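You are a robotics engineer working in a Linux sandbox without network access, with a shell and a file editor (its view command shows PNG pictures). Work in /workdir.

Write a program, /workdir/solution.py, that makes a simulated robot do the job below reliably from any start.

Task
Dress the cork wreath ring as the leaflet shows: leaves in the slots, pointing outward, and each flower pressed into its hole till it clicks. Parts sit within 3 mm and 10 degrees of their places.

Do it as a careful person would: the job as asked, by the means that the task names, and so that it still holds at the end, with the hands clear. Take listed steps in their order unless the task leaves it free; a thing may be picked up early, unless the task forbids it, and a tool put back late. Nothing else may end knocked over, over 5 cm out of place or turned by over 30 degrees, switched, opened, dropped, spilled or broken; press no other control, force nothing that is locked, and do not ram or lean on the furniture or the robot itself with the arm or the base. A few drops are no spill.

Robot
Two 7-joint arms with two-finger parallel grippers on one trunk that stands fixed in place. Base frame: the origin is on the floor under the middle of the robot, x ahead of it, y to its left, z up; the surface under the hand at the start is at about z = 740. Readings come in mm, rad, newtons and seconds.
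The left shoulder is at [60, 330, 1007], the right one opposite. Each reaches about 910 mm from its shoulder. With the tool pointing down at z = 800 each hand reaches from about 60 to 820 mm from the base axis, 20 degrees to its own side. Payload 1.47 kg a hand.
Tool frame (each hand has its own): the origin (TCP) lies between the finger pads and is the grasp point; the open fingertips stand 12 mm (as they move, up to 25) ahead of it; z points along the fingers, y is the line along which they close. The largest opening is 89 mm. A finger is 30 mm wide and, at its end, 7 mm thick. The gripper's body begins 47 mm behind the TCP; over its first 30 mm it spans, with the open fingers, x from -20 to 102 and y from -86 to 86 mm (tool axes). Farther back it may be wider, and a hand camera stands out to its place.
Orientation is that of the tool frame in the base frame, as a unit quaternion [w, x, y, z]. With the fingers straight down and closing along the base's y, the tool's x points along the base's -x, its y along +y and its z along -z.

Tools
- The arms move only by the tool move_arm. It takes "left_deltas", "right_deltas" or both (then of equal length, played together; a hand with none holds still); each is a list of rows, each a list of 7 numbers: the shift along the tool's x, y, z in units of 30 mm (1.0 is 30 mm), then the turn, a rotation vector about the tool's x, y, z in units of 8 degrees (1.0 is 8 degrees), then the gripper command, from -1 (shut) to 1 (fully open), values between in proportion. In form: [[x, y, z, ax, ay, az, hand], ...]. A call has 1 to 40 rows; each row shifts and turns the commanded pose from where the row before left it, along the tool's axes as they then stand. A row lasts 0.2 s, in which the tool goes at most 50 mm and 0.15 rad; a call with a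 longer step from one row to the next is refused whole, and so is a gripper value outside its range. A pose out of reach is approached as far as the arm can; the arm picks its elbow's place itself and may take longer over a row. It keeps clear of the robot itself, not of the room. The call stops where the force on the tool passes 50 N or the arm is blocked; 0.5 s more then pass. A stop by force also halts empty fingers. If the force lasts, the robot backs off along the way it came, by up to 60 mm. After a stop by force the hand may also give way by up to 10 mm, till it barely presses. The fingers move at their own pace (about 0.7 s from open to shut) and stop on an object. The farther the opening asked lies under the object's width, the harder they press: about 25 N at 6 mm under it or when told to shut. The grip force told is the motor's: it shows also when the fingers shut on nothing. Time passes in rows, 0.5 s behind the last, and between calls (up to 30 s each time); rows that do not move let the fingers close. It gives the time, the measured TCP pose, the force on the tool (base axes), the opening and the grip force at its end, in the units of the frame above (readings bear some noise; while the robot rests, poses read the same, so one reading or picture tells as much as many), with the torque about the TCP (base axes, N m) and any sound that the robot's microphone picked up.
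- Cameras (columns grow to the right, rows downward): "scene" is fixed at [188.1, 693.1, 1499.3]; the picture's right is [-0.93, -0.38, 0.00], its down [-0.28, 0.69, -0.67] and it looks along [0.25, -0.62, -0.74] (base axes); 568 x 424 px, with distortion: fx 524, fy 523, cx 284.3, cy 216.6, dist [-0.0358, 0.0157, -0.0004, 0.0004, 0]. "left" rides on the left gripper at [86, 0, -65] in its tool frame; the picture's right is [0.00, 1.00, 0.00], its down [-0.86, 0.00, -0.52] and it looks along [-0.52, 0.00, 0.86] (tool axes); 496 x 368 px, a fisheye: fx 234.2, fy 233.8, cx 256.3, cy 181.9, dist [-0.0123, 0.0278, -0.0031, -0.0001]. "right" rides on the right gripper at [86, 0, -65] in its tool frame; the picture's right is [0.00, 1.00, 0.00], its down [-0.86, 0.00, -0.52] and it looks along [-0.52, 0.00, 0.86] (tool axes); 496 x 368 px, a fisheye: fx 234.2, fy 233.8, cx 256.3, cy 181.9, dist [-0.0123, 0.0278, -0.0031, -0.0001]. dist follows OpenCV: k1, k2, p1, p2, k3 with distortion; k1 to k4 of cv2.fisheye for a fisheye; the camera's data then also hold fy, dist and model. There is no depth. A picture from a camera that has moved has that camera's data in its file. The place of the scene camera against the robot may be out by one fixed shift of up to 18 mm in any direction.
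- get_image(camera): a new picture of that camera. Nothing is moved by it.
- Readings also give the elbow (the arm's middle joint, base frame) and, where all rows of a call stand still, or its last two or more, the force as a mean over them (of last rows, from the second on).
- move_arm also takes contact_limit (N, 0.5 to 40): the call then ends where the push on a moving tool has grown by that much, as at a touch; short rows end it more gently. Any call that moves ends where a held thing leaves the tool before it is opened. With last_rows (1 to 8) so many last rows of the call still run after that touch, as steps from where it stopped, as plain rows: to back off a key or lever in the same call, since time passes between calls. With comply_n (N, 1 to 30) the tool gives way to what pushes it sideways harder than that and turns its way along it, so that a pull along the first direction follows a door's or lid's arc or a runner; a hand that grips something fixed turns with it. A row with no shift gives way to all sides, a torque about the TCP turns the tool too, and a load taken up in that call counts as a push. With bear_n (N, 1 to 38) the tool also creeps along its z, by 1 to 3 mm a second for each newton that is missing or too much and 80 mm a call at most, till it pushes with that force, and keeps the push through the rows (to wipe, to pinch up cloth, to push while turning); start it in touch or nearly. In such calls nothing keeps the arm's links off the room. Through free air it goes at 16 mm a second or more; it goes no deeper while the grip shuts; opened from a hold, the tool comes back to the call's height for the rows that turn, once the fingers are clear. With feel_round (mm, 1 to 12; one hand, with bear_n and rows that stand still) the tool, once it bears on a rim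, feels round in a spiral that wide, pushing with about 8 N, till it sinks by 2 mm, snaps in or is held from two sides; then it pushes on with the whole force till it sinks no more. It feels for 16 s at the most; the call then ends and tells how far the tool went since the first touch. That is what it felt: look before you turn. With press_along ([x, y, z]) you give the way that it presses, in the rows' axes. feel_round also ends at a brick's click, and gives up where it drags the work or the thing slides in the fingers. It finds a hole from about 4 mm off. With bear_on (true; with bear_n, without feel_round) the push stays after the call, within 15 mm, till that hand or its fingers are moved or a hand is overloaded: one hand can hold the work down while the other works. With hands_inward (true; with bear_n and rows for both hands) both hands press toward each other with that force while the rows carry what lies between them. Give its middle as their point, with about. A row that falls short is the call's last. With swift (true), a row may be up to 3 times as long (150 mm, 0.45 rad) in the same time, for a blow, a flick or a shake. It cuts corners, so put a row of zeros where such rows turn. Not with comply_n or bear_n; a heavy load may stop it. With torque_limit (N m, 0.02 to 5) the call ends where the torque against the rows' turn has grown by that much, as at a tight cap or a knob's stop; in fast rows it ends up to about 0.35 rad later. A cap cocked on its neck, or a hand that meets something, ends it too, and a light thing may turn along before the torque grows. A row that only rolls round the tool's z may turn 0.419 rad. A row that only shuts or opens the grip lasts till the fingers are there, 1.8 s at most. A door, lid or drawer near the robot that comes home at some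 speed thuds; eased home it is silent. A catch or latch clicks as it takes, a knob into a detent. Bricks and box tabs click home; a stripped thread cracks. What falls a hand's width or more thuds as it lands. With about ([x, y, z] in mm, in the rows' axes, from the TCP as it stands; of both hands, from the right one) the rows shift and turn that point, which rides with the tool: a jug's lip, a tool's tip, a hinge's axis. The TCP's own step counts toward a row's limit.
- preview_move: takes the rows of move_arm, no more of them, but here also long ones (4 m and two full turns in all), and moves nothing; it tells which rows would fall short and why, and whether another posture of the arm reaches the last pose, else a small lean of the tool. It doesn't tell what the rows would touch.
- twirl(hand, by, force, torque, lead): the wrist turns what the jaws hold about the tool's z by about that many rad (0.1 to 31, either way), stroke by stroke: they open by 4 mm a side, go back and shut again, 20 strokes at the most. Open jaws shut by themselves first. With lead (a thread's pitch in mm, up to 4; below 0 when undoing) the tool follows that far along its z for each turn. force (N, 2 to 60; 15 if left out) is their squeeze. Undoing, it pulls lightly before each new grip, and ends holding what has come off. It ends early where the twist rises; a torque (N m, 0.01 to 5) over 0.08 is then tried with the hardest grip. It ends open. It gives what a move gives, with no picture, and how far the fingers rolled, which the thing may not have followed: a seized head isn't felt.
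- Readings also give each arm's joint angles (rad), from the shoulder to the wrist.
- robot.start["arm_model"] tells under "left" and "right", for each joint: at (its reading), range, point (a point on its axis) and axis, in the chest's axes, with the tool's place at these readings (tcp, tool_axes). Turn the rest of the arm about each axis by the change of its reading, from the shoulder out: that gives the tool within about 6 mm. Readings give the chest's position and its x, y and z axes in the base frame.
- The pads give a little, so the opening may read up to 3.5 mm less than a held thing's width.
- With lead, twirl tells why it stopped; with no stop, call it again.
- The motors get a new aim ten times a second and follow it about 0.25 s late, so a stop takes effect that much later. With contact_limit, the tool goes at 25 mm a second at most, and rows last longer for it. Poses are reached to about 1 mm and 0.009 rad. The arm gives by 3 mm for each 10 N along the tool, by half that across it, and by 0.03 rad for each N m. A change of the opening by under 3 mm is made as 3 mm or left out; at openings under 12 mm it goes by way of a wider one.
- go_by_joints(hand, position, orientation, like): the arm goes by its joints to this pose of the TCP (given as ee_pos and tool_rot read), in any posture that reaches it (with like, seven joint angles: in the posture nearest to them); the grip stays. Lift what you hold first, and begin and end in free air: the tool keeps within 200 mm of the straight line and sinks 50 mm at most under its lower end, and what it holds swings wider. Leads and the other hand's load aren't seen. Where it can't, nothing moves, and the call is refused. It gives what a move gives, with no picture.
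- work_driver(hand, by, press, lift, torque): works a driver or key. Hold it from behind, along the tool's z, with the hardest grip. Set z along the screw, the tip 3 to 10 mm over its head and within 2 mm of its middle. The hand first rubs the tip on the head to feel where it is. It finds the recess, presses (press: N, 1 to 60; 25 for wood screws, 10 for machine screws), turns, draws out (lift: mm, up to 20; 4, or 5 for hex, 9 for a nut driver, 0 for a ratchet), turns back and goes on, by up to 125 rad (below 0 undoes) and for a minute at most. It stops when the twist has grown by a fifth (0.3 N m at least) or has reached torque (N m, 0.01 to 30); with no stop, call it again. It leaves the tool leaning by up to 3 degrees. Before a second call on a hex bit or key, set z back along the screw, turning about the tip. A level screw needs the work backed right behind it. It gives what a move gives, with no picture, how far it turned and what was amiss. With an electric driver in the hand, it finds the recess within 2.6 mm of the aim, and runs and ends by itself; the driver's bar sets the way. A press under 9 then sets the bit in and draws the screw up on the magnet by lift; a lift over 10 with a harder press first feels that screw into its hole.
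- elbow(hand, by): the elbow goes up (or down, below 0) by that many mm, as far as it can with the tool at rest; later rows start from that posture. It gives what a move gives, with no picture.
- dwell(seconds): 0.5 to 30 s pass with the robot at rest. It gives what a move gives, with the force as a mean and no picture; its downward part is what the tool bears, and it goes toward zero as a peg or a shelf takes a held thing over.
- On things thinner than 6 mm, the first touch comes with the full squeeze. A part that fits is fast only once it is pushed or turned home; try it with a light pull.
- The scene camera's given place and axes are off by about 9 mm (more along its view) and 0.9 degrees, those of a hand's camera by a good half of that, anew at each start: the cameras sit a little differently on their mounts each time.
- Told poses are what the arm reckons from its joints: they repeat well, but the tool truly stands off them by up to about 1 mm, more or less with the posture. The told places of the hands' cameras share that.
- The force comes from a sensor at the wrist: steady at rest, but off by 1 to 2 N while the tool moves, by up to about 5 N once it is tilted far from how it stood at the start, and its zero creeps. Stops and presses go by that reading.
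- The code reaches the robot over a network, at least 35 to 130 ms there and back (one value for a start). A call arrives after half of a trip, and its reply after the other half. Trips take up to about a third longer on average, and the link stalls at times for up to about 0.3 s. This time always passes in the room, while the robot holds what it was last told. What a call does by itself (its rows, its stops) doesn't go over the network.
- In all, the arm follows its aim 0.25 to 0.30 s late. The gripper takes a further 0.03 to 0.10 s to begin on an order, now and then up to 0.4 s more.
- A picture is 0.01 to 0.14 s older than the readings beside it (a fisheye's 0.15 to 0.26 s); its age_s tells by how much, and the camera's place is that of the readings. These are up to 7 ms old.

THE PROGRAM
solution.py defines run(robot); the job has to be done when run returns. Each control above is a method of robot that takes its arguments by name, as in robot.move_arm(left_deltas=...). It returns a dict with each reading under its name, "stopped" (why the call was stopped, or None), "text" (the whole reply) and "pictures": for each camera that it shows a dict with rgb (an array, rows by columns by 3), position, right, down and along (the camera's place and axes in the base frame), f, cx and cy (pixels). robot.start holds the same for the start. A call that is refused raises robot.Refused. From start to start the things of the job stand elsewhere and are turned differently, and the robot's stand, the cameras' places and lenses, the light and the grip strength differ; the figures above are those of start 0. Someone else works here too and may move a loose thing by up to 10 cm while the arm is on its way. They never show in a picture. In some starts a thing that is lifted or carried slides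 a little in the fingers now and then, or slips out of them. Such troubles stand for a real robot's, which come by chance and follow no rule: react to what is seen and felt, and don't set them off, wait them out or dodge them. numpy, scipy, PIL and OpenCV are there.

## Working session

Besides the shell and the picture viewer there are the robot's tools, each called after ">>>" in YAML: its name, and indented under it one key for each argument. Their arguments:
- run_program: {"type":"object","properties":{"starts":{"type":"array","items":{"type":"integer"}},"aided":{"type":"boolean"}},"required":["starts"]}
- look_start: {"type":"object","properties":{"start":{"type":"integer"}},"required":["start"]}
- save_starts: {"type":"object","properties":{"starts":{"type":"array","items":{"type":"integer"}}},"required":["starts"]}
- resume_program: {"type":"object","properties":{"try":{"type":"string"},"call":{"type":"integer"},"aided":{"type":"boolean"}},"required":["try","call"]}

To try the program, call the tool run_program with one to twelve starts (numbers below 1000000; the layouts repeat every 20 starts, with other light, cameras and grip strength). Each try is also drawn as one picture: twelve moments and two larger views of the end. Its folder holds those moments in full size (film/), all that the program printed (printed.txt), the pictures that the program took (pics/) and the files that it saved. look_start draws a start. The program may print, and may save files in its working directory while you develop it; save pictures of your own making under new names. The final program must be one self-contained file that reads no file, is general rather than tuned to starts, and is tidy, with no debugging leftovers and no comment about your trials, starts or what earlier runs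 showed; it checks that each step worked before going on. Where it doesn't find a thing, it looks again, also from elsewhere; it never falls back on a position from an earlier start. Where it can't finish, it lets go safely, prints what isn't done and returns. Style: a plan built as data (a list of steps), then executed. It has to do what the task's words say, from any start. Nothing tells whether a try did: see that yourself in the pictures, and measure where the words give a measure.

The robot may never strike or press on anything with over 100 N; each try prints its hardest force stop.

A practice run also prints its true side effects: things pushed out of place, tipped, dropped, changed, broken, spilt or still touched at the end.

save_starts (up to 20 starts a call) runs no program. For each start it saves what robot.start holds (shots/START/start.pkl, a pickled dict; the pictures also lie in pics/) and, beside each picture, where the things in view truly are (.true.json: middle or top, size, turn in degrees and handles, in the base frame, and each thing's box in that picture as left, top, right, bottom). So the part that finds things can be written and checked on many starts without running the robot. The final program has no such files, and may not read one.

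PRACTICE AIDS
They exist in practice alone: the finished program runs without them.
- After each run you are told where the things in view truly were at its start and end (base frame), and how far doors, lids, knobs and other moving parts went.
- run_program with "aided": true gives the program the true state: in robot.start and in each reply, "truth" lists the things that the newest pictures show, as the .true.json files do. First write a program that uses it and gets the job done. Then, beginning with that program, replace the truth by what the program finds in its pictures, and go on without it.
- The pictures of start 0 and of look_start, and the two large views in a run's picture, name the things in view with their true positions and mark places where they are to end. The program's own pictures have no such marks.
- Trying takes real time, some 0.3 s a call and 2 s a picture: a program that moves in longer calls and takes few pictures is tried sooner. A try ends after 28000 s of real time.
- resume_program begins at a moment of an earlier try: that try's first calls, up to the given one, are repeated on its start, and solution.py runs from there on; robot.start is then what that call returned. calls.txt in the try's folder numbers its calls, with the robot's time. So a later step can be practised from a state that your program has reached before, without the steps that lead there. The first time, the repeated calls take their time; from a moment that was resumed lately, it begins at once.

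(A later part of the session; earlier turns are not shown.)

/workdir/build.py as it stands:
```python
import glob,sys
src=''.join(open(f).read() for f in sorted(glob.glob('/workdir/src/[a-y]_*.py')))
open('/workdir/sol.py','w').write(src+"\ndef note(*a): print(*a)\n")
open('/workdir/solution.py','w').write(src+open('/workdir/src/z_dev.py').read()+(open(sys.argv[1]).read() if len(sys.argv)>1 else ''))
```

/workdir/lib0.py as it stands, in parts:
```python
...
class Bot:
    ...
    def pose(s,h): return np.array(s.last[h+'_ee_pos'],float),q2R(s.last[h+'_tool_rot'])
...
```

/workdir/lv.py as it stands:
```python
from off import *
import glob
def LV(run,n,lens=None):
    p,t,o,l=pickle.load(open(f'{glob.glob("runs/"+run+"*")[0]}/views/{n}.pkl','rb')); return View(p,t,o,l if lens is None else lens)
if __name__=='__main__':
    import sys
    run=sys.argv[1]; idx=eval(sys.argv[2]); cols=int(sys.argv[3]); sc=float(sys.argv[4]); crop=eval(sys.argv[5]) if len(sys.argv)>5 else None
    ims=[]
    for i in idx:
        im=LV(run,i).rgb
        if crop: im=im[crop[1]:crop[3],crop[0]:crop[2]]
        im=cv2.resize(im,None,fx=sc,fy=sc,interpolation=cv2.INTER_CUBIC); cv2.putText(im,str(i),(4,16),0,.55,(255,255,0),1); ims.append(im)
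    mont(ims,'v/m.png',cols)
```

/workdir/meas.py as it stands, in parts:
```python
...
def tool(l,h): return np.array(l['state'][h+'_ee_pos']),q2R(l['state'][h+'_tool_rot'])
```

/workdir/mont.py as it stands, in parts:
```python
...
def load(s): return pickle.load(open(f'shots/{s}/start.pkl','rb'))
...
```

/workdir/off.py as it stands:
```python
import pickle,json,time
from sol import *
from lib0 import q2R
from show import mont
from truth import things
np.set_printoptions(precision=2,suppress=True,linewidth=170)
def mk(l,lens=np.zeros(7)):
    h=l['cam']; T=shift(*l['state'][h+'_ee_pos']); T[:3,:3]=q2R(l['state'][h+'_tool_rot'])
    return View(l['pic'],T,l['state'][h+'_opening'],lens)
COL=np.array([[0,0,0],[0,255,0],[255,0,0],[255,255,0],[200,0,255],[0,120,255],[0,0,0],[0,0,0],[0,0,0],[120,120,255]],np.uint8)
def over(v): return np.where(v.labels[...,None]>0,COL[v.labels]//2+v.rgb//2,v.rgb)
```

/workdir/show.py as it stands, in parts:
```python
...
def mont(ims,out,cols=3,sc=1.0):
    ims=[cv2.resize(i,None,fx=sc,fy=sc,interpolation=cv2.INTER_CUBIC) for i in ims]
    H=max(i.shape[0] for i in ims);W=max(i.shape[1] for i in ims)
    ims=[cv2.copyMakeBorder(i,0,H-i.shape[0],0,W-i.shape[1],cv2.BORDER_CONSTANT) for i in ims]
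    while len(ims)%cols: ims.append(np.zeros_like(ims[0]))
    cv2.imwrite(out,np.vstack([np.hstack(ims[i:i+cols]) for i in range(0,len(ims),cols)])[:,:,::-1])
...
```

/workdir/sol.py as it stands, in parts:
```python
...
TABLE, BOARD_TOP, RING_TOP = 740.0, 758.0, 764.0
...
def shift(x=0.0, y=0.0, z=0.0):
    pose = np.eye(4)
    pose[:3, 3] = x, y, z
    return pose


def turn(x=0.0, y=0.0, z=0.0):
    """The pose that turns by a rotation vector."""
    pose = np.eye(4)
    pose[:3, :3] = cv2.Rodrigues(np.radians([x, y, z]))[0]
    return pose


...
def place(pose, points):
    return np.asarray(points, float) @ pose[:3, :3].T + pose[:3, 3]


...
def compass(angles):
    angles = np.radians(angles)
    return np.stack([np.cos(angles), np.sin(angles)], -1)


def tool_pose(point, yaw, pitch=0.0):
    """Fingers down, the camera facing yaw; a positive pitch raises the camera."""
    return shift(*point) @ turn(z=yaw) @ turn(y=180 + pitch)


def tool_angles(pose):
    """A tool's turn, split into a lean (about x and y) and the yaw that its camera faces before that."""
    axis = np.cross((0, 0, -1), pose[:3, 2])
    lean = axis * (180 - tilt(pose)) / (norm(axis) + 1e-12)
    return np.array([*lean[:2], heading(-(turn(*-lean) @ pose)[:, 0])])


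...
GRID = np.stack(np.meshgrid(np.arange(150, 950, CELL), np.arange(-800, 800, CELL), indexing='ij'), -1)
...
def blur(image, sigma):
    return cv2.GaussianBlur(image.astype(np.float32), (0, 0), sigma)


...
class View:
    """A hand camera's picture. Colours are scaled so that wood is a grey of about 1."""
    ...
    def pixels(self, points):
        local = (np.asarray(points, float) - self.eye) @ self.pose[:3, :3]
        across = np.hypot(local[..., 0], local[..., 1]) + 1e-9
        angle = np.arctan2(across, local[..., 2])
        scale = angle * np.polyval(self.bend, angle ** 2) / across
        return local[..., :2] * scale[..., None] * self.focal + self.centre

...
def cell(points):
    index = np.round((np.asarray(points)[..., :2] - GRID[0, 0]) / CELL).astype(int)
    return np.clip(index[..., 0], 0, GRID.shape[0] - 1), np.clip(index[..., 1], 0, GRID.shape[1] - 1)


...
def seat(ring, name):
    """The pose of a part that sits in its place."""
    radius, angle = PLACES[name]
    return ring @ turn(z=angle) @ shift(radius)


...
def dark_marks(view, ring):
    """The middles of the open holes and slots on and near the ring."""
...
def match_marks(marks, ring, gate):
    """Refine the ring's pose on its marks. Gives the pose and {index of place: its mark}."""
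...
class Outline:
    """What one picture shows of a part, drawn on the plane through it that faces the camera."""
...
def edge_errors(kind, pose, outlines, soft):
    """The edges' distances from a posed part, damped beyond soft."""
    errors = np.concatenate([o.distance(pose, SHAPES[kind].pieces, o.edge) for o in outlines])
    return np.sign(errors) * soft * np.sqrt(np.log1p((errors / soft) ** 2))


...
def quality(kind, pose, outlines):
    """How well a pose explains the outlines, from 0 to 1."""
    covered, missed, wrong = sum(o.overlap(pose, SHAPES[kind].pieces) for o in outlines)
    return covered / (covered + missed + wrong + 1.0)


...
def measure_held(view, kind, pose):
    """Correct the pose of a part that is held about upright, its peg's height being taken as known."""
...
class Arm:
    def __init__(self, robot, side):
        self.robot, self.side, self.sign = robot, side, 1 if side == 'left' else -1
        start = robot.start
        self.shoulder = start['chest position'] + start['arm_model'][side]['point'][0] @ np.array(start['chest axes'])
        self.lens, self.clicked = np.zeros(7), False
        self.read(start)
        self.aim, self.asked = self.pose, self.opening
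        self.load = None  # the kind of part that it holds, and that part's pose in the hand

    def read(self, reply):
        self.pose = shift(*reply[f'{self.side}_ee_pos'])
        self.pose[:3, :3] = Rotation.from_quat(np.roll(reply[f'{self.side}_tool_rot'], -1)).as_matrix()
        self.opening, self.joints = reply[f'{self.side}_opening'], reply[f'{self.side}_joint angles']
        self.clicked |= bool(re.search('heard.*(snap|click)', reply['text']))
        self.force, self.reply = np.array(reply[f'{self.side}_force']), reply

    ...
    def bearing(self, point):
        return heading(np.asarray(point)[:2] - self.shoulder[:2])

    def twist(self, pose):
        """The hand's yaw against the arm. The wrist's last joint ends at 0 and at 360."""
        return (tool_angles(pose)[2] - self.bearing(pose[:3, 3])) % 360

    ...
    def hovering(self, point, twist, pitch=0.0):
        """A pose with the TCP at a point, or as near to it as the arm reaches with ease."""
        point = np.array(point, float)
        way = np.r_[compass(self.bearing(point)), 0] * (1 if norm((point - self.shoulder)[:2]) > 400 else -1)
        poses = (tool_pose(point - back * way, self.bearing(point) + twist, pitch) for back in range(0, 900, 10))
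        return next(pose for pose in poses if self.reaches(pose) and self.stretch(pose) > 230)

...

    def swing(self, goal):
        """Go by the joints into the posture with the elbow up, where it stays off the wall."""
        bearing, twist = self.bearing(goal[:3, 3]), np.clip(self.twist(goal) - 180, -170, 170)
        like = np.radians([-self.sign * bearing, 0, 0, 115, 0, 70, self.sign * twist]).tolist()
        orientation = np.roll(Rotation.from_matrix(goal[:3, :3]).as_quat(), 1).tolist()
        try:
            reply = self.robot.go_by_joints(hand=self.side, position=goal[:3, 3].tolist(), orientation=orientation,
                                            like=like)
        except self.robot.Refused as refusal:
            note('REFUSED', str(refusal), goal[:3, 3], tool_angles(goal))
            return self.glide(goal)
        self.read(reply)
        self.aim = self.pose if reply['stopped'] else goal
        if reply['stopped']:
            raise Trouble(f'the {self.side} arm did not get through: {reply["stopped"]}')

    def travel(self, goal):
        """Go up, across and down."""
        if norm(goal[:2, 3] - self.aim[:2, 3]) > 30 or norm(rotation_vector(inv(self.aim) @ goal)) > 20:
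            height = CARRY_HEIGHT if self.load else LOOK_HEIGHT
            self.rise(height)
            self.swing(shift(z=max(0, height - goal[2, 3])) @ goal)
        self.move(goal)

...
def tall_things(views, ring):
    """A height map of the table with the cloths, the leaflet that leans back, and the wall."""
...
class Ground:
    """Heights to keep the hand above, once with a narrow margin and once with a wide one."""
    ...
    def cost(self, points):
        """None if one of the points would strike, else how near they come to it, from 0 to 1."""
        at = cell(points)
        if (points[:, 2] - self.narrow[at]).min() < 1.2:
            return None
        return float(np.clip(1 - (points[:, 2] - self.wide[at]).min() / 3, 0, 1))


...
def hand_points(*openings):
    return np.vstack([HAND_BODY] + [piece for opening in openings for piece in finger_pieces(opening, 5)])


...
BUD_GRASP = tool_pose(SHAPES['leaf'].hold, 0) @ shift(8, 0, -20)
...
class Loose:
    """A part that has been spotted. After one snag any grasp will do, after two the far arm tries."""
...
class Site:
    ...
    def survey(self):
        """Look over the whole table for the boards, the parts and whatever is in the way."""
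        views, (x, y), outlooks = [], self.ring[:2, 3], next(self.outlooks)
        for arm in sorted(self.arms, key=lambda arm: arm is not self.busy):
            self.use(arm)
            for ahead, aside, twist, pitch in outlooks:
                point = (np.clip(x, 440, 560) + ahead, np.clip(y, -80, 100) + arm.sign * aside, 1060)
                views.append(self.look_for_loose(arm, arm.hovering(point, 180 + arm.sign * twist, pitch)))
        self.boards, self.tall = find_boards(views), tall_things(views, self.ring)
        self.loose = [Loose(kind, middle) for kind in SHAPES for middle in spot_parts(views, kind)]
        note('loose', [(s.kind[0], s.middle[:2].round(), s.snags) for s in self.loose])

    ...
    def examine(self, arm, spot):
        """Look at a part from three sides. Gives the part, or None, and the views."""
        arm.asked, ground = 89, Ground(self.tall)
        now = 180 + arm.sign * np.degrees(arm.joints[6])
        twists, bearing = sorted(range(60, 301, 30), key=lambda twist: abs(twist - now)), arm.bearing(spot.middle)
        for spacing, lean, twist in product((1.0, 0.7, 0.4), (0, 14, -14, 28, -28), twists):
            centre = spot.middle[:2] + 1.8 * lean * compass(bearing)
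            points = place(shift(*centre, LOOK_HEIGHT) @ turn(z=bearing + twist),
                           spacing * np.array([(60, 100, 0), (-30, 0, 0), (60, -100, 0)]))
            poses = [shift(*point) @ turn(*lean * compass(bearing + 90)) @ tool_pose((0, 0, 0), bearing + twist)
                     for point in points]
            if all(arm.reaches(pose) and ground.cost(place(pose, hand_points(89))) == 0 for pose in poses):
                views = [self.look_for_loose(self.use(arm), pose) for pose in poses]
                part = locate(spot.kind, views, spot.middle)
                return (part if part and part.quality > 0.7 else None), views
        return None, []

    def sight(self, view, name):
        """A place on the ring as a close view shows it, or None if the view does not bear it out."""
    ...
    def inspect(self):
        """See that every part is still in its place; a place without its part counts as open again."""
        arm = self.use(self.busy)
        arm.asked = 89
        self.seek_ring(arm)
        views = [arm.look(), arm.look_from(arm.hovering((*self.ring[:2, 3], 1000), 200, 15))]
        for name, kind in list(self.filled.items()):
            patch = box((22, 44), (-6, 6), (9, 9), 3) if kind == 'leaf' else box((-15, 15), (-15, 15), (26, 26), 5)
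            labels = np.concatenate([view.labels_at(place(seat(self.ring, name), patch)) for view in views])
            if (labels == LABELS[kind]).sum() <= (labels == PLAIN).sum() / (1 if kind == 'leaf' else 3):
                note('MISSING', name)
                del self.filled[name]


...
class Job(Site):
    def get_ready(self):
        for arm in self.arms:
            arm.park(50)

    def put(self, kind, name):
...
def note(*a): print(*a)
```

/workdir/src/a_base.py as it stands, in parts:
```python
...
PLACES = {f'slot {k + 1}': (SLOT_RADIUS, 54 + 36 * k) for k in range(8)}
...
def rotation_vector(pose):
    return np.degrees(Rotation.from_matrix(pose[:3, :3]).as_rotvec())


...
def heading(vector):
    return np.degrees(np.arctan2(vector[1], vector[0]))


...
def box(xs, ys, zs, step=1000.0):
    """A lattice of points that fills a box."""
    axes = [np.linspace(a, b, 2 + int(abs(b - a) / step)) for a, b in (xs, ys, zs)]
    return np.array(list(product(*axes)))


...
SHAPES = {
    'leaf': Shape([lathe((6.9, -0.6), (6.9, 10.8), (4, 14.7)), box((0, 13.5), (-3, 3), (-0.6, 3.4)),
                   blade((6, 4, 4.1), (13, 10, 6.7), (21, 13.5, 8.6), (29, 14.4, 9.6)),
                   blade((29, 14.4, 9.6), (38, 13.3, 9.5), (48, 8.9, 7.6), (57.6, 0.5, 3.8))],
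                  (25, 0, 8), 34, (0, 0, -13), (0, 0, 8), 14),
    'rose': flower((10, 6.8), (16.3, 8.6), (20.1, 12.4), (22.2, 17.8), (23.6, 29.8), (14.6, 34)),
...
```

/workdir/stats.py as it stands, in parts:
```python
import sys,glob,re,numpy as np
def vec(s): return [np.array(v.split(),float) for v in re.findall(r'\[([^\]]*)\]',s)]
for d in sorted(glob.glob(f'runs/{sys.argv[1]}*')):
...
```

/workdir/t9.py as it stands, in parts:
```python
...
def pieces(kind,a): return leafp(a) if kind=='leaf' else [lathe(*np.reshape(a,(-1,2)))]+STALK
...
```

View /workdir/v/m.png

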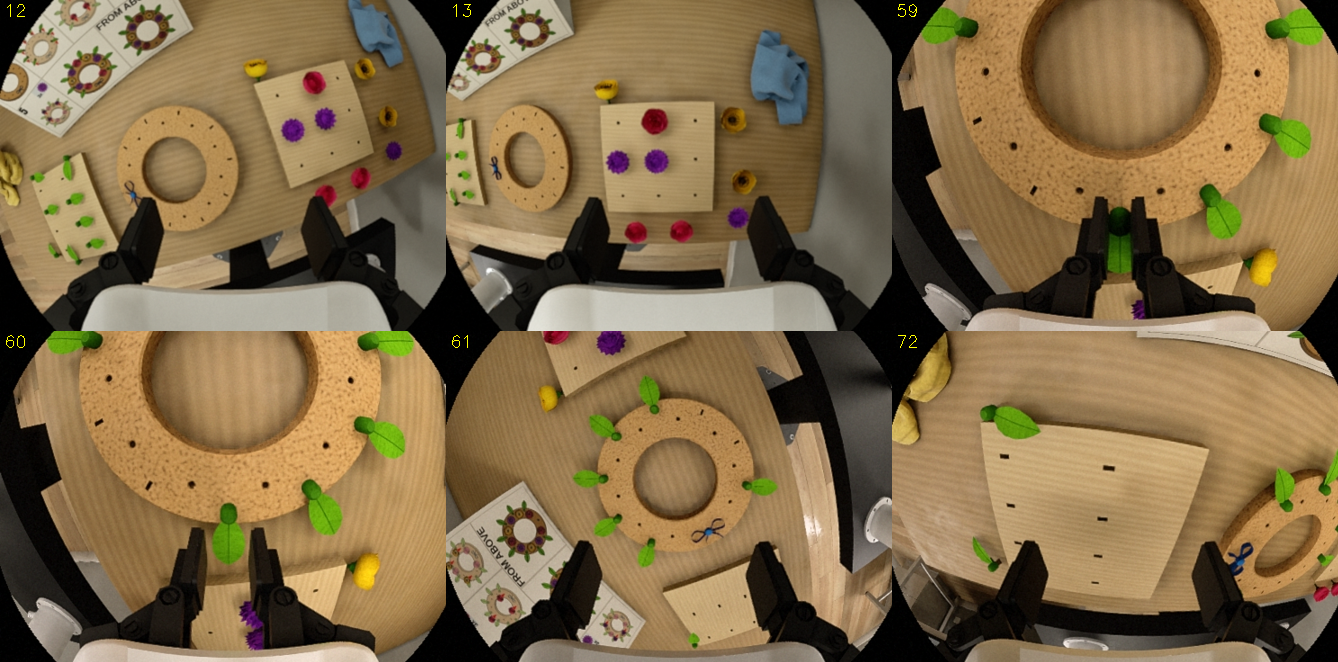

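```bash
cd /workdir && python3 - <<'EOF'
def sub(f,a,b,n=1):
    s=open(f).read(); assert s.count(a)>=1,(f,a); open(f,'w').write(s.replace(a,b) if n==0 else s.replace(a,b,n))
sub('src/d_arm.py','''    def swing(self, goal):''','''    def arc(self, goal):
        """About where the hand passes when it goes to goal by the joints."""
        ends = [(self.bearing(pose[:3, 3]), norm((pose[:3, 3] - self.shoulder)[:2]), pose[2, 3], self.twist(pose),
                 *tool_angles(pose)[:2]) for pose in (self.aim, goal)]
        return [shift(*(self.shoulder[:2] + (radius + 20) * compass(bearing)), z - 20) @ turn(x, y)
                @ tool_pose((0, 0, 0), bearing + twist) for bearing, radius, z, twist, x, y in np.linspace(*ends, 9)[1:-1]]

    def swing(self, goal):''')
sub('src/d_arm.py','''            self.swing(shift(z=max(0, height - goal[2, 3])) @ goal)
''','''            over = shift(z=max(0, height - goal[2, 3])) @ goal
            arc = self.arc(over)
            if any(self.ground.cost(place(pose, hand_points(89))) is None for pose in arc):
                note('detour', self.aim[:3, 3], over[:3, 3])
                inner = self.shoulder[:2] + 0.7 * (arc[3][:2, 3] - self.shoulder[:2])
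                self.swing(self.hovering((*inner, over[2, 3] + 20), self.twist(arc[3])))
            self.swing(over)
''')
sub('src/d_arm.py','''        self.lens, self.clicked = np.zeros(7), False
''','''        self.lens, self.clicked, self.ground = np.zeros(7), False, Ground(np.full(GRID.shape[:2], TABLE))
''')
sub('src/f_job.py','''        note('loose',''','''        for arm in self.arms:
            arm.ground = Ground(self.tall)
        note('loose',''')
sub('src/f_job.py','''        arm.asked, ground = 89, Ground(self.tall)
''','''        arm.asked = 89
''')
sub('src/f_job.py','''and ground.cost(place(pose, hand_points(89))) == 0''','''and arm.ground.cost(place(pose, hand_points(89))) == 0''')
EOF
python3 build.py; cat > t20.py <<'EOF'
from lv import *
st=pickle.load(open('shots/10/start.pkl','rb'))
class R: start=st
J=Job(R); J.ring=shift(511,22,764); arm=J.arms[0]
V=[LV('017_start10',n) for n in range(12,20)]
J.tall=tall_things(V,J.ring); arm.ground=Ground(J.tall)
for y in (-300,-200,-100,0,100,200,300,350,400): print(y,[int(J.tall[cell((x,y))]) for x in range(660,900,20)])
arm.aim=LV('017_start10',60).tool.copy(); arm.aim[2,3]=870; arm.joints=np.r_[np.zeros(6),np.radians(arm.twist(arm.aim)-180)]
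J.look_for_loose=lambda arm,pose: pose
import sol
sol.locate=lambda *a: None
J.use=lambda a:a
for m in ((628,410,762),(425,498,762)):
    P=J.examine(arm,Loose('leaf',np.array(m,float)))[1]; print(arm.aim[:3,3],P[0][:3,3],tool_angles(P[0]))
    for p in arm.arc(P[0]):
        h=place(p,hand_points(89)); print('  ',p[:3,3],tool_angles(p)[2].round(),(h[:,2]-J.tall[cell(h)]).min().round())
EOF
python3 t20.py; grep -n -E "TROUBLE|UNSEEN|NO GRASP|laid|home|none" runs/017_start3/log.txt | cut -c1-150
```

```text
-300 [740, 740, 740, 740, 740, 740, 740, 740, 740, 740, 740, 740]
-200 [740, 740, 740, 740, 740, 740, 740, 740, 740, 740, 740, 740]
-100 [740, 740, 740, 740, 740, 740, 740, 740, 740, 740, 740, 740]
0 [740, 740, 740, 740, 740, 750, 792, 819, 822, 822, 822, 822]
100 [740, 740, 740, 740, 770, 829, 889, 949, 1008, 1068, 1122, 1122]
200 [740, 740, 740, 783, 841, 900, 960, 1018, 1077, 1137, 1163, 1178]
300 [740, 740, 740, 761, 786, 802, 815, 829, 841, 855, 868, 882]
350 [740, 740, 740, 740, 740, 740, 740, 740, 740, 740, 740, 740]
400 [740, 740, 740, 740, 740, 740, 740, 740, 740, 740, 740, 740]
[489.9 -87.4 870. ] [743.74 424.3  870.  ] [ -0.    -0.   -51.99]
   [559.23 -55.19 850.  ] -93.0 95.0
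   [609.35  -2.08 850.  ] -87.0 95.0
   [653.75  57.52 850.  ] -81.0 95.0
   [691.59 122.95 850.  ] -75.0 -22.0
   [722.12 193.49 850.  ] -69.0 -171.0
   [744.65 268.31 850.  ] -64.0 -61.0
   [758.62 346.49 850.  ] -58.0 80.0
[489.9 -87.4 870. ] [531.77 544.92 870.  ] [ -0.    -0.   -35.31]
   [555.39 -24.33 850.  ] -91.0 95.0
   [593.69  58.13 850.  ] -83.0 95.0
   [618.68 143.99 850.  ] -75.0 95.0
   [630.23 231.16 850.  ] -67.0 77.0
   [628.5  317.57 850.  ] -59.0 95.0
   [613.99 401.25 850.  ] -51.0 96.0
   [587.47 480.35 850.  ] -43.0 96.0
85:413s p56 TROUBLE put the leaf does not go into slot 5
86:422s p56 laid [495.0 265.0 772.1] 18.00 180.00 2.83
145:775s p102 laid [497.5 285.0 772.1] 18.00 180.00 -0.38
150:836s p107 TROUBLE put the leaf slipped out
151:846s p107 laid [497.5 285.0 772.4] 90.00 120.00 7.70
189:1106s p144 TROUBLE put the rose is no longer where it was
197:1197s p159 laid [500.0 -335.0 779.4] 54.00 -30.00 0.06
219:1330s p178 TROUBLE put the right arm did not get through: stopped (right hand): the held thing left the tool; the commanded pose is now the measur
238:1456s p193   home 12 823.70 [-1.4 0.7 0.2] True
241:1468s p197 NO GRASP
243:1478s p200 NO GRASP
245:1492s p203 NO GRASP
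246:1502s p206 none [630.0 530.0 774.0] 3
247:1511s p209 none [692.5 557.5 774.0] 3
248:1511s p209 none [630.0 530.0 774.0] 0
249:1511s p209 none [692.5 557.5 774.0] 0
250:1511s p209 TROUBLE put no poppy could be taken
256:1580s p223 NO GRASP
258:1591s p226 NO GRASP
260:1605s p229 NO GRASP
261:1617s p232 none [627.5 525.0 774.0] 3
262:1626s p235 none [685.0 547.5 774.0] 3
263:1626s p235 none [627.5 525.0 774.0] 0
264:1626s p235 none [685.0 547.5 774.0] 0
265:1626s p235 TROUBLE put no poppy could be taken
271:1684s p247 NO GRASP
273:1693s p250 NO GRASP
275:1706s p253 NO GRASP
276:1716s p256 none [630.0 530.0 774.0] 3
277:1725s p259 none [692.5 557.5 774.0] 3
278:1725s p259 none [630.0 530.0 774.0] 0
279:1725s p259 none [692.5 557.5 774.0] 0
280:1725s p259 TROUBLE put no poppy could be taken
288:1811s p274 laid [500.0 -335.0 779.4] 54.00 -30.00 -2.10
311:1924s p290 UNSEEN False True
317:1940s p292 UNSEEN False True
325:1972s p293   home 12 823.90 [-1.4 0.5 -0.3] True
339:2053s p304 laid [500.0 -335.0 781.4] 54.00 -150.00 -3.96
352:2104s p311 UNSEEN True False
```

```bash
cd /workdir && sed -n '38,100p;136,156p' runs/017_start3/log.txt | cut -c1-170 | grep -v -E "board|loose"; grep -v snap runs/017_start3/stops.txt | cut -c1-250
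```

```text
277s p42 try slot 4 0
283s p42   push 3 [-0.3 -0.1 -1.2] [-0.5 0.1 0.3] False
286s p42   push 6 [-0.1 -0.4 -9.2] [-0.6 1.5 -0.2] False
288s p42   push 5 [-0.2 -0.2 -13.4] [-0.1 0.2 0.0] False
290s p43 check [1.2 0.2 0.0] [-0.0 -0.0 -0.6] 0.98
301s p46 part leaf [365.0 376.4 758.1] 0.87 0.02 -90.21 0.99 (1.24 [0.1 -0.0 -90.2])
306s p47 still 0.98 [0.1 -0.0 -90.2] 1.24
311s p47 grip 14.00 [-0.1 -0.1 -0.1] [0.1 -0.2 -0.1]
320s p48 held [3.0 -1.1 0.2] [0.0 -2.0 1.0]
320s p48 try slot 5 0
326s p48   push 3 [-0.4 0.2 -1.0] [-0.2 -0.2 -0.2] False
327s p48   push 6 [-0.4 0.1 -1.2] [-0.6 0.2 0.5] False
330s p49 held [-0.0 -0.1 -0.2] [-0.1 2.0 3.0]
330s p49 try slot 5 1
336s p49   push 3 [-0.0 0.2 -1.7] [-0.3 -0.2 0.1] False
337s p49   push 6 [0.1 0.3 -1.8] [-0.3 -0.1 0.6] False
340s p50 held [-1.4 0.3 -0.1] [0.0 1.0 -0.5]
340s p50 try slot 5 2
346s p50   push 3 [0.1 0.8 -0.6] [-0.3 -0.3 0.7] False
348s p50   push 6 [0.0 0.7 -0.6] [-0.6 -0.6 1.0] False
350s p51 held [-0.6 0.4 0.0] [0.0 0.0 -0.0]
350s p51 try slot 5 3
356s p51   push 3 [-1.0 -0.4 0.3] [-0.7 -0.4 0.2] False
358s p51   push 6 [-1.0 0.2 -0.7] [-0.5 -0.6 1.0] False
359s p51   push 6 [-1.1 0.1 -0.7] [-0.6 -0.4 0.9] False
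362s p52 held [0.1 -0.1 -0.0] [0.0 0.0 -0.0]
362s p52 try slot 5 4
367s p52   push 3 [0.4 0.0 -0.1] [0.1 -0.3 0.3] False
369s p52   push 6 [0.2 0.4 -0.6] [0.1 -0.7 0.6] False
371s p52   push 6 [0.3 0.4 -0.5] [1.0 -1.5 0.9] False
374s p53 held [0.3 -0.5 0.0] [0.0 -0.0 -0.0]
374s p53 try slot 5 5
380s p53   push 3 [0.2 0.3 -0.3] [0.4 -0.2 0.3] False
381s p53   push 6 [0.1 0.1 -0.5] [-0.2 0.1 0.5] False
384s p54 held [-0.1 0.1 0.0] [0.0 -0.0 -0.0]
384s p54 try slot 5 6
390s p54   push 3 [0.1 -0.2 0.5] [-0.8 -0.5 0.0] False
391s p54   push 6 [-0.2 0.3 -0.7] [-0.5 -0.6 0.7] False
393s p54   push 6 [0.1 0.0 -0.6] [-0.6 -0.4 1.1] False
396s p55 held [0.6 0.2 0.0] [-0.0 -0.0 0.0]
396s p55 try slot 5 7
401s p55   push 3 [2.0 -0.3 1.3] [-0.3 -0.3 0.0] False
402s p55   push 6 [1.3 -0.3 1.1] [-0.4 -0.2 0.4] False
405s p56 held [0.9 -0.4 0.2] [-0.0 -2.0 -0.5]
405s p56 try slot 5 8
411s p56   push 3 [-1.3 0.1 -0.4] [-0.6 0.1 0.4] False
412s p56   push 6 [-1.2 0.1 -0.7] [-0.7 0.3 0.7] False
413s p56 TROUBLE put the leaf does not go into slot 5
422s p56 laid [495.0 265.0 772.1] 18.00 180.00 2.83
432s p57 ring [454.1 -18.9] -65.67
499s p70 part leaf [519.9 282.9 763.8] 90.03 0.96 -161.15 0.92 None
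511s p73 part leaf [407.7 408.8 757.3] 0.70 0.00 -47.68 0.99 (1.09 [-0.5 -0.4 -47.7])
518s p74 still 0.93 [-0.5 -0.4 -47.7] 1.09
523s p74 grip 14.00 [-0.2 0.1 0.0] [0.1 -0.1 0.0]
533s p75 held [3.6 -1.0 0.2] [-0.0 -2.0 -1.5]
533s p75 try slot 5 0
539s p75   push 3 [-0.1 0.1 -1.3] [-0.3 0.2 0.2] False
540s p75   push 6 [0.1 0.1 -1.5] [-0.4 0.4 0.5] False
543s p76 held [0.4 -0.0 0.0] [0.0 0.0 0.0]
543s p76 try slot 5 1
722s p96 try slot 8 0
726s p96   push 3 [-0.0 -0.2 5.6] [-0.2 0.6 0.3] False
729s p97 held [5.2 0.3 0.4] [-0.0 -3.0 0.0]
729s p97 try slot 8 1
738s p97   push 3 [1.1 0.1 -12.4] [0.2 1.2 0.7] False
740s p98 check [1.4 0.4 -0.0] [0.0 0.0 -0.6] 0.99
754s p101 part leaf [312.4 350.2 753.6] 17.88 -0.02 -128.79 1.00 None
759s p102 still 0.99 [-11.7 9.4 -128.8] 7.08
764s p102 grip 14.30 [-0.8 -0.6 0.3] [0.2 0.2 -0.3]
775s p102 laid [497.5 285.0 772.1] 18.00 180.00 -0.38
788s p105 part leaf [524.5 303.3 763.6] 89.66 0.97 -173.31 0.92 None
794s p106 still 0.94 [2.6 -19.8 -173.5] 0.05
797s p106 grip 4.30 [-0.9 -0.4 0.1] [0.0 0.4 -0.5]
824s p107 pass (1.90 -0.32 -1.38 2.18 0.59 0.72 -3.06) (0.87 -0.23 -0.49 2.30 0.82 0.89 2.43) 1.60 
836s p107 TROUBLE put the leaf slipped out
846s p107 laid [497.5 285.0 772.4] 90.00 120.00 7.70
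859s p108 ring [454.1 -18.7] -65.71
910s p119 part leaf [532.4 293.9 764.3] 89.50 0.97 -162.04 0.91 None
1330s stopped (right hand): the held thing left the tool; the commanded pose is now the measured one | []
```

```bash
cd /workdir && cat > t21.py <<'EOF'
from lv import *
import sys
run=sys.argv[1]; idx=eval(sys.argv[2]); ring=shift(*eval(sys.argv[3])[:2],764)@turn(z=eval(sys.argv[3])[2]); name=sys.argv[4]
st=pickle.load(open('shots/0/start.pkl','rb'))
class R: start=st
J=Job(R); ims=[]
for n in idx:
    v=LV(run,n); J.ring=ring
    r,pairs=match_marks(dark_marks(v,ring),ring,12)
    print(n,v.tool[:3,3],r[:2,3],heading(r[:,0]).round(2),{list(PLACES)[k]:place(inv(seat(r,list(PLACES)[k])),p)[:2].round(1).tolist() for k,p in pairs.items()})
    t=J.sight(v,name); print('   ',t[:3,3], place(inv(seat(r,name)),t[:3,3]))
    c=v.pixels(t[:3,3]).astype(int); S=8; h=40
    im=cv2.resize(v.rgb[c[1]-h:c[1]+h,c[0]-h:c[0]+h],None,fx=S,fy=S,interpolation=cv2.INTER_CUBIC)
    im=np.clip(255*(im/255.)**0.6,0,255).astype(np.uint8)
    for p in place(t,box((-1.5,1.5),(-5,5),(0,0))): cv2.circle(im,tuple(((v.pixels(p)-c+h+.5)*S).astype(int)),2,(255,0,0),-1)
    ims.append(im)
mont(ims,'v/m.png',len(ims))
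EOF
python3 t21.py 017_start3 "[48,53]" "(454.1,-18.9,-65.67)" "slot 5"; sed -n '100,112p' runs/017_start3/log.txt | cut -c1-120
```

```text
48 [392.6  48.6 815.6] [454.04 -19.31] -65.51 {'slot 6': [0.5, 0.1], 'slot 7': [0.4, 0.0], 'hole 3': [-0.1, 0.1], 'hole 4': [0.1, -0.1], 'hole 5': [-0.0, -0.4], 'hole 6': [-0.0, 0.1], 'hole 7': [-0.2, 0.1], 'hole 8': [-0.2, 0.1]}
    [376.89  65.08 764.  ] [-0.06 -0.12  0.  ]
53 [392.   46.6 813.8] [453.5 -18.7] -65.58 {'slot 6': [0.4, 0.1], 'slot 7': [0.2, -0.0], 'hole 3': [-0.4, 0.3], 'hole 4': [-0.2, -0.0], 'hole 5': [0.1, -0.3], 'hole 6': [-0.0, -0.1], 'hole 7': [-0.3, 0.2], 'hole 8': [-0.3, 0.0]}
    [376.48  65.89 764.  ] [ 0.01 -0.2   0.  ]
543s p76 try slot 5 1
549s p76   push 3 [0.5 -0.3 -1.8] [-0.4 0.2 0.2] False
550s p76   push 6 [0.5 -0.1 -2.2] [-0.7 0.4 0.7] False
553s p77 held [-2.1 0.1 -0.0] [-0.0 0.0 -0.0]
553s p77 try slot 5 2
561s p77   push 3 [-0.5 0.4 -11.5] [-0.2 0.0 0.5] False
563s p77   push 5 [-0.5 0.4 -11.6] [-0.3 -0.1 0.0] False
565s p77   push 8 [-0.6 0.3 -11.6] [-0.3 0.0 0.1] False
568s p78 check [1.5 0.1 0.0] [0.0 -0.0 -0.1] 1.00
578s p81 part leaf [597.0 306.1 753.7] 0.88 -0.01 154.47 0.99 (1.78 [0.3 0.7 154.5])
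584s p82 still 0.96 [0.3 0.7 154.5] 1.78
589s p82 grip 14.00 [-0.4 -0.1 0.0] [0.5 -0.3 -0.3]
598s p83 held [-0.2 -0.9 0.2] [0.0 -2.0 1.5]
```

View /workdir/v/m.png

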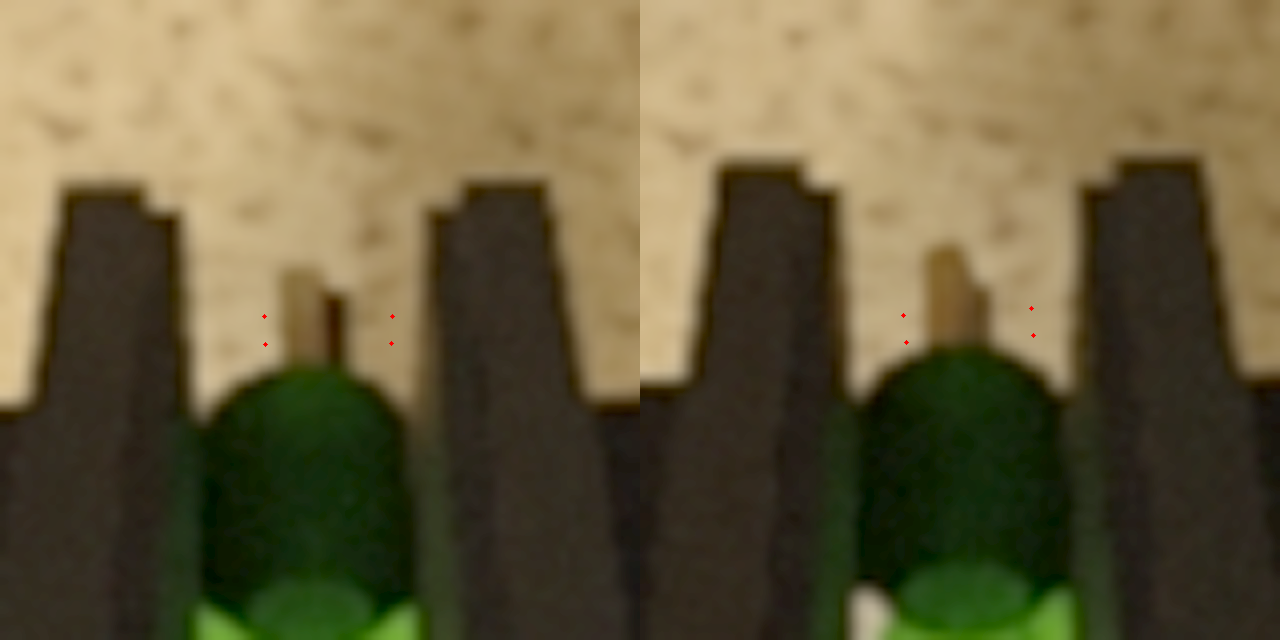

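```bash
cd /workdir && cat > t22.py <<'EOF'
from lv import *
import re
def hovers(run,kind='slot'):
    out=[]
    L=open(glob.glob(f'runs/{run}')[0]+'/log.txt').read().split('\n')
    for i,l in enumerate(L):
        w=l.split()
        if len(w)>3 and w[2]=='try' and w[3]==kind:
            j=i+1; last=None
            while 'push' in L[j]: last=np.array(re.findall(r'\[([^\]]*)\]',L[j])[0].split(),float); j+=1
            out.append((int(w[1][1:]),int(w[5]),last))
    return out
RUNS=sorted(d[5:] for d in glob.glob('runs/01[57]_*'))
def LV2(run,n):
    p,t,o,l=pickle.load(open(f'runs/{run}/views/{n}.pkl','rb')); return View(p,t,o,l)
if __name__=='__main__':
    ims=[]
    for run in RUNS:
        for n,a,last in hovers(run)[1:9:3]:
            v=LV2(run,n); pose=measure_held(v,'leaf',v.tool@inv(BUD_GRASP))
            c=v.pixels(place(pose,(-4,0,-5))).astype(int); S=4; h=20
            im=cv2.resize(v.rgb[c[1]-h:c[1]+h,c[0]-h:c[0]+h],None,fx=S,fy=S,interpolation=cv2.INTER_CUBIC)
            im=np.clip(im*(150/np.median(im[:50,60:100])),0,255).astype(np.uint8)
            for p in place(pose,[(-4.35,0,-13)]): cv2.circle(im,tuple(((v.pixels(p)-c+h+.5)*S).astype(int)),1,(255,0,0),-1)
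            cv2.putText(im,f'{run[9:]} {last[2]:.0f}',(2,150),0,.45,(255,255,0),1); ims.append(im)
    mont(ims,'v/m.png',9)
EOF
python3 t22.py
```

```text
(no output)
```

View /workdir/v/m.png

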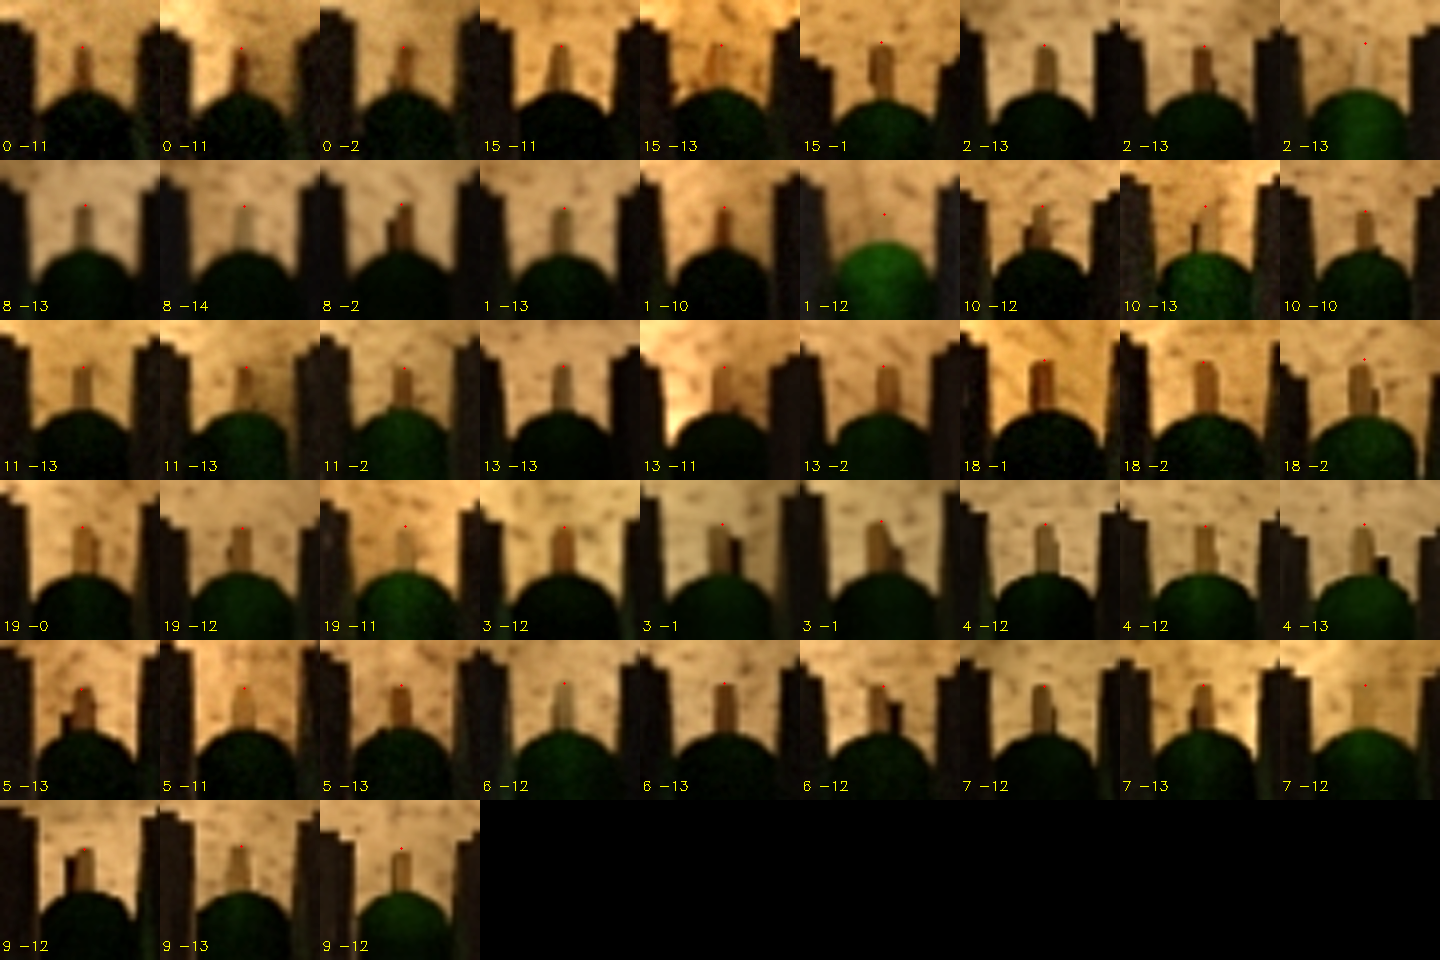

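```bash
cd /workdir && cat > t23.py <<'EOF'
from t22 import *
st=pickle.load(open('shots/0/start.pkl','rb'))
class R: start=st
J=Job(R); ims=[]
for n in (53,77,78):
    v=LV2('017_start3',n); J.ring=shift(454.1,-18.9,764)@turn(z=-65.67); t=J.sight(v,'slot 5')
    S=4; c=np.array([256,225]); h=np.array([55,100])
    im=cv2.resize(v.rgb[c[1]-h[1]:c[1]+h[1],c[0]-h[0]:c[0]+h[0]],None,fx=S,fy=S,interpolation=cv2.INTER_CUBIC); im=np.clip(255*(im/255.)**0.6,0,255).astype(np.uint8)
    def dots(P,col):
        for p in P: cv2.circle(im,tuple(((v.pixels(p)-c+h+.5)*S).astype(int)),1,col,-1)
    dots(place(t,box((-5,5),(-2,2),(0,0))),(255,0,0))
    if n!=78:
        pose=measure_held(v,'leaf',v.tool@inv(BUD_GRASP)); print(place(inv(t),pose[:3,3]),rotation_vector(inv(t)@pose))
    else: pose=t
    dots(place(pose,np.c_[np.arange(18,58,3),np.zeros(14),np.full(14,8.5)]),(255,0,255)); dots(place(pose,np.vstack(SHAPES['leaf'].pieces[2:])),(0,0,255))
    ims.append(im)
mont(ims,'v/m.png',3)
EOF
python3 t23.py
```

```text
[-12.85   0.02  21.94] [ 0.53 -1.02  0.5 ]
[-17.34   0.15  23.66] [-0.34  0.11 -0.25]
```

View /workdir/v/m.png

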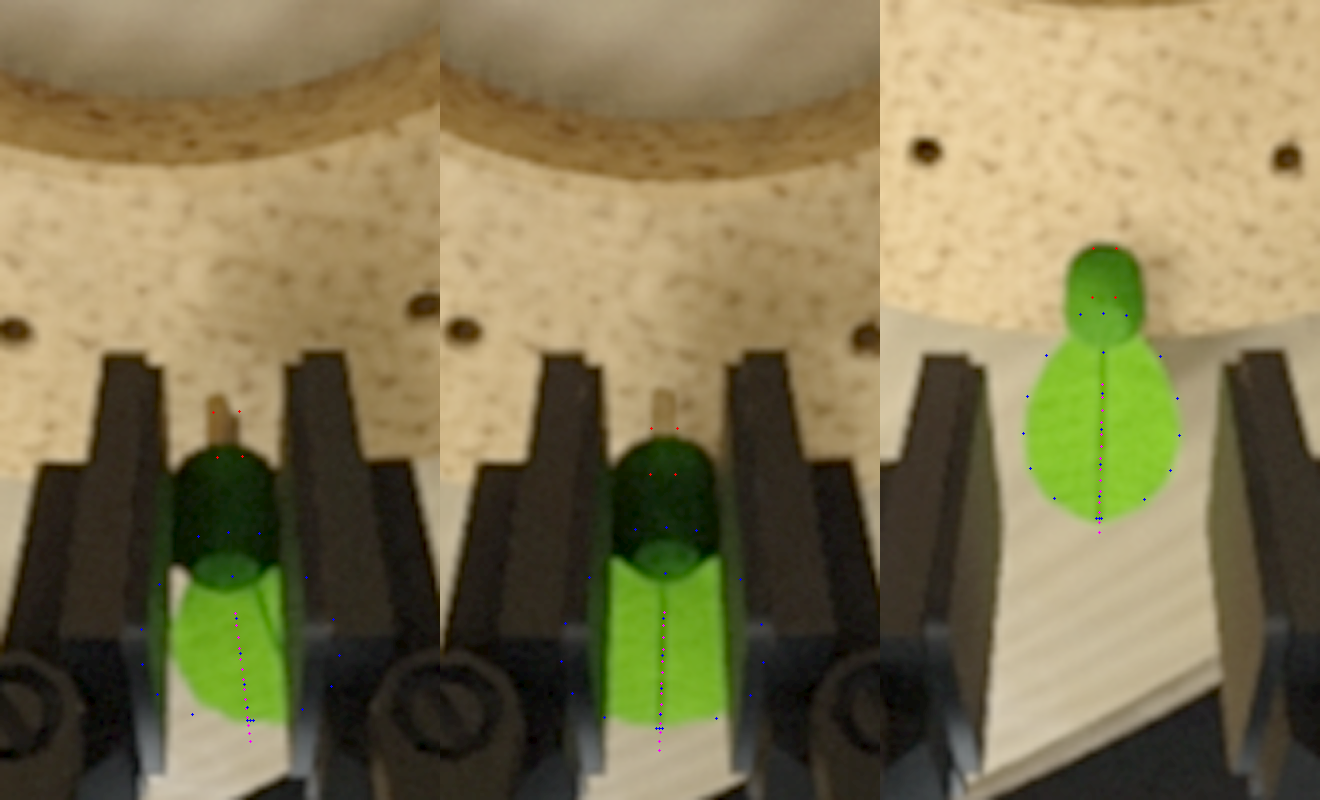

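```bash
cd /workdir && cat > t24.py <<'EOF'
from t22 import *
def scores(v):
    pose=measure_held(v,'leaf',v.tool@inv(BUD_GRASP))
    y0=heading((inv(v.tool@inv(BUD_GRASP))@pose)[:,0]); pose=pose@turn(z=-y0)
    colours = blur(v.colours(), 0.5)
    def sample(points): return cv2.remap(colours, v.pixels(points).astype(np.float32), None, cv2.INTER_LINEAR)
    yaws=np.arange(-45,45.1,1); rib = np.c_[np.arange(15, 48), np.zeros(33), np.full(33, 8.5)]
    l,m,r=(sample(np.array([place(pose @ turn(z=yaw), rib + (0, y, 0)) for yaw in yaws]))[..., 1] for y in (1.8, 0, -1.8))
    d=np.clip((np.minimum(l,r)-m)/(m+.1),0,None).mean(1)
    o=[Outline(v,'leaf',place(pose,SHAPES['leaf'].middle))]
    q=np.array([quality('leaf',pose@turn(z=y),o) for y in yaws])
    return y0,yaws,d,q
if __name__=='__main__':
  for n in (48,53,77):
    y0,yaws,d,q=scores(LV2('017_start3',n)); print(y0); print((d[::3]*1000).round()); print((q[::3]*100).round())
EOF
python3 t24.py
```

```text
0.4999999999999971
[  8.  20.  12.  18.   6.   8.  13.   5.   0.   0.   0.   5.   2.   0.   0. 139.  23.   0.   0.   0.   0.   0.   0.   7.  10.   8.   5.   7.  15.   5.  13.]
[58. 58. 58. 59. 60. 61. 63. 66. 71. 76. 81. 87. 90. 92. 93. 94. 94. 93. 92. 92. 90. 88. 84. 79. 74. 70. 66. 64. 62. 62. 60.]
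3.999999999999996
[13.  7.  6.  9. 26.  2. 11.  3.  4.  7.  1.  0.  6.  5.  0.  2.  7.  1.  0.  0. 20. 11.  2.  3.  3.  5.  4. 12. 23. 17. 12.]
[57. 57. 58. 59. 59. 61. 64. 67. 71. 77. 82. 87. 90. 91. 92. 93. 93. 93. 93. 93. 91. 89. 86. 81. 75. 70. 67. 63. 62. 60. 59.]
-1.5000000000000058
[ 7. 20.  7. 22. 17.  3.  8.  5.  1.  0.  0.  0.  0.  0. 75. 22.  0.  0.  0.  0.  0.  0.  1.  1. 15.  6. 12. 11.  8. 13.  6.]
[55. 56. 57. 58. 59. 61. 63. 67. 72. 77. 83. 89. 91. 92. 93. 93. 93. 93. 92. 92. 89. 87. 83. 78. 73. 68. 65. 62. 61. 59. 58.]
```

```bash
cd /workdir && cat > t25.py <<'EOF'
from t24 import *
np.set_printoptions(linewidth=250)
for n in (48,49,50,53,56,77):
    v=LV2('017_start3',n); pose=measure_held(v,'leaf',v.tool@inv(BUD_GRASP))
    y0=heading((inv(v.tool@inv(BUD_GRASP))@pose)[:,0]); pose=pose@turn(z=-y0)
    o=[Outline(v,'leaf',place(pose,SHAPES['leaf'].middle))]
    yaws=np.arange(-30,31,2)
    E=np.array([[np.exp(-edge_errors('leaf',pose@turn(z=y)@shift(-6.9)@turn(y=l)@shift(6.9),o,100)**2/2).sum() for y in yaws] for l in range(-10,11,2)])
    print(n,len(o[0].edge),'E',E.max(0).round().astype(int))
    _,ys,d,q=scores(v); print('      d',(np.maximum(d[15:76:2],d[16:77:2])*1000).round().astype(int))
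EOF
python3 t25.py
```

```text
48 97 E [37 39 41 41 41 43 44 46 47 48 49 51 53 52 55 56 56 55 53 50 51 49 47 46 47 47 47 47 46 46 45]
      d [  8  13  12   5   1   0   0   0   2   6   3   1   1   0  33 184  79   2   0   0   1   0   0   0   0   0   1  12  15   5   8]
49 82 E [32 32 33 33 33 32 32 33 33 33 33 35 36 37 38 39 40 41 42 43 44 42 45 45 43 42 41 39 39 36 34]
      d [ 6 13  7  9  4  6  5  2  0  0  8  7  1  0  1  2  9 11  2  1  0  0 16 23 12  0  2  2  7  4  2]
50 93 E [35 35 35 35 35 35 35 36 37 37 37 38 39 40 41 42 43 45 46 47 48 47 50 49 49 47 47 46 45 41 38]
      d [ 9  8  8 12  4  7  7  6  0  0  9 10  4  1  1  2  8  9  1  0  0  0 18 25 14  0  5 12 15  3  2]
53 75 E [32 33 33 33 33 33 33 34 35 35 35 36 37 37 39 40 42 43 44 45 45 45 47 47 45 44 43 41 40 38 37]
      d [ 3 11 17  4  4  6  7  5  0  0  6  8  5  0  0  2  7 10  1  1  0  0 20 24 11  2  1 13 14  8  5]
56 96 E [31 32 32 32 32 32 33 33 34 35 34 34 36 36 36 38 40 41 42 42 42 46 47 44 45 44 42 41 40 38 36]
      d [11 19 12  3  3  5  6  3  0  0  8 10  9  0  0  2 12 10  1  1  0  1 28 28 10  1  2  3  9  7  2]
77 82 E [34 37 37 38 39 40 41 43 44 46 47 47 50 51 51 51 50 48 47 45 43 41 40 40 39 39 39 39 38 39 39]
      d [  3   8  22   6   2   1   0   0   1   0   0   0   1  75 171  22   0   0   0   0   0   0   0   0   0   1   2   8  15   2   6]
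```

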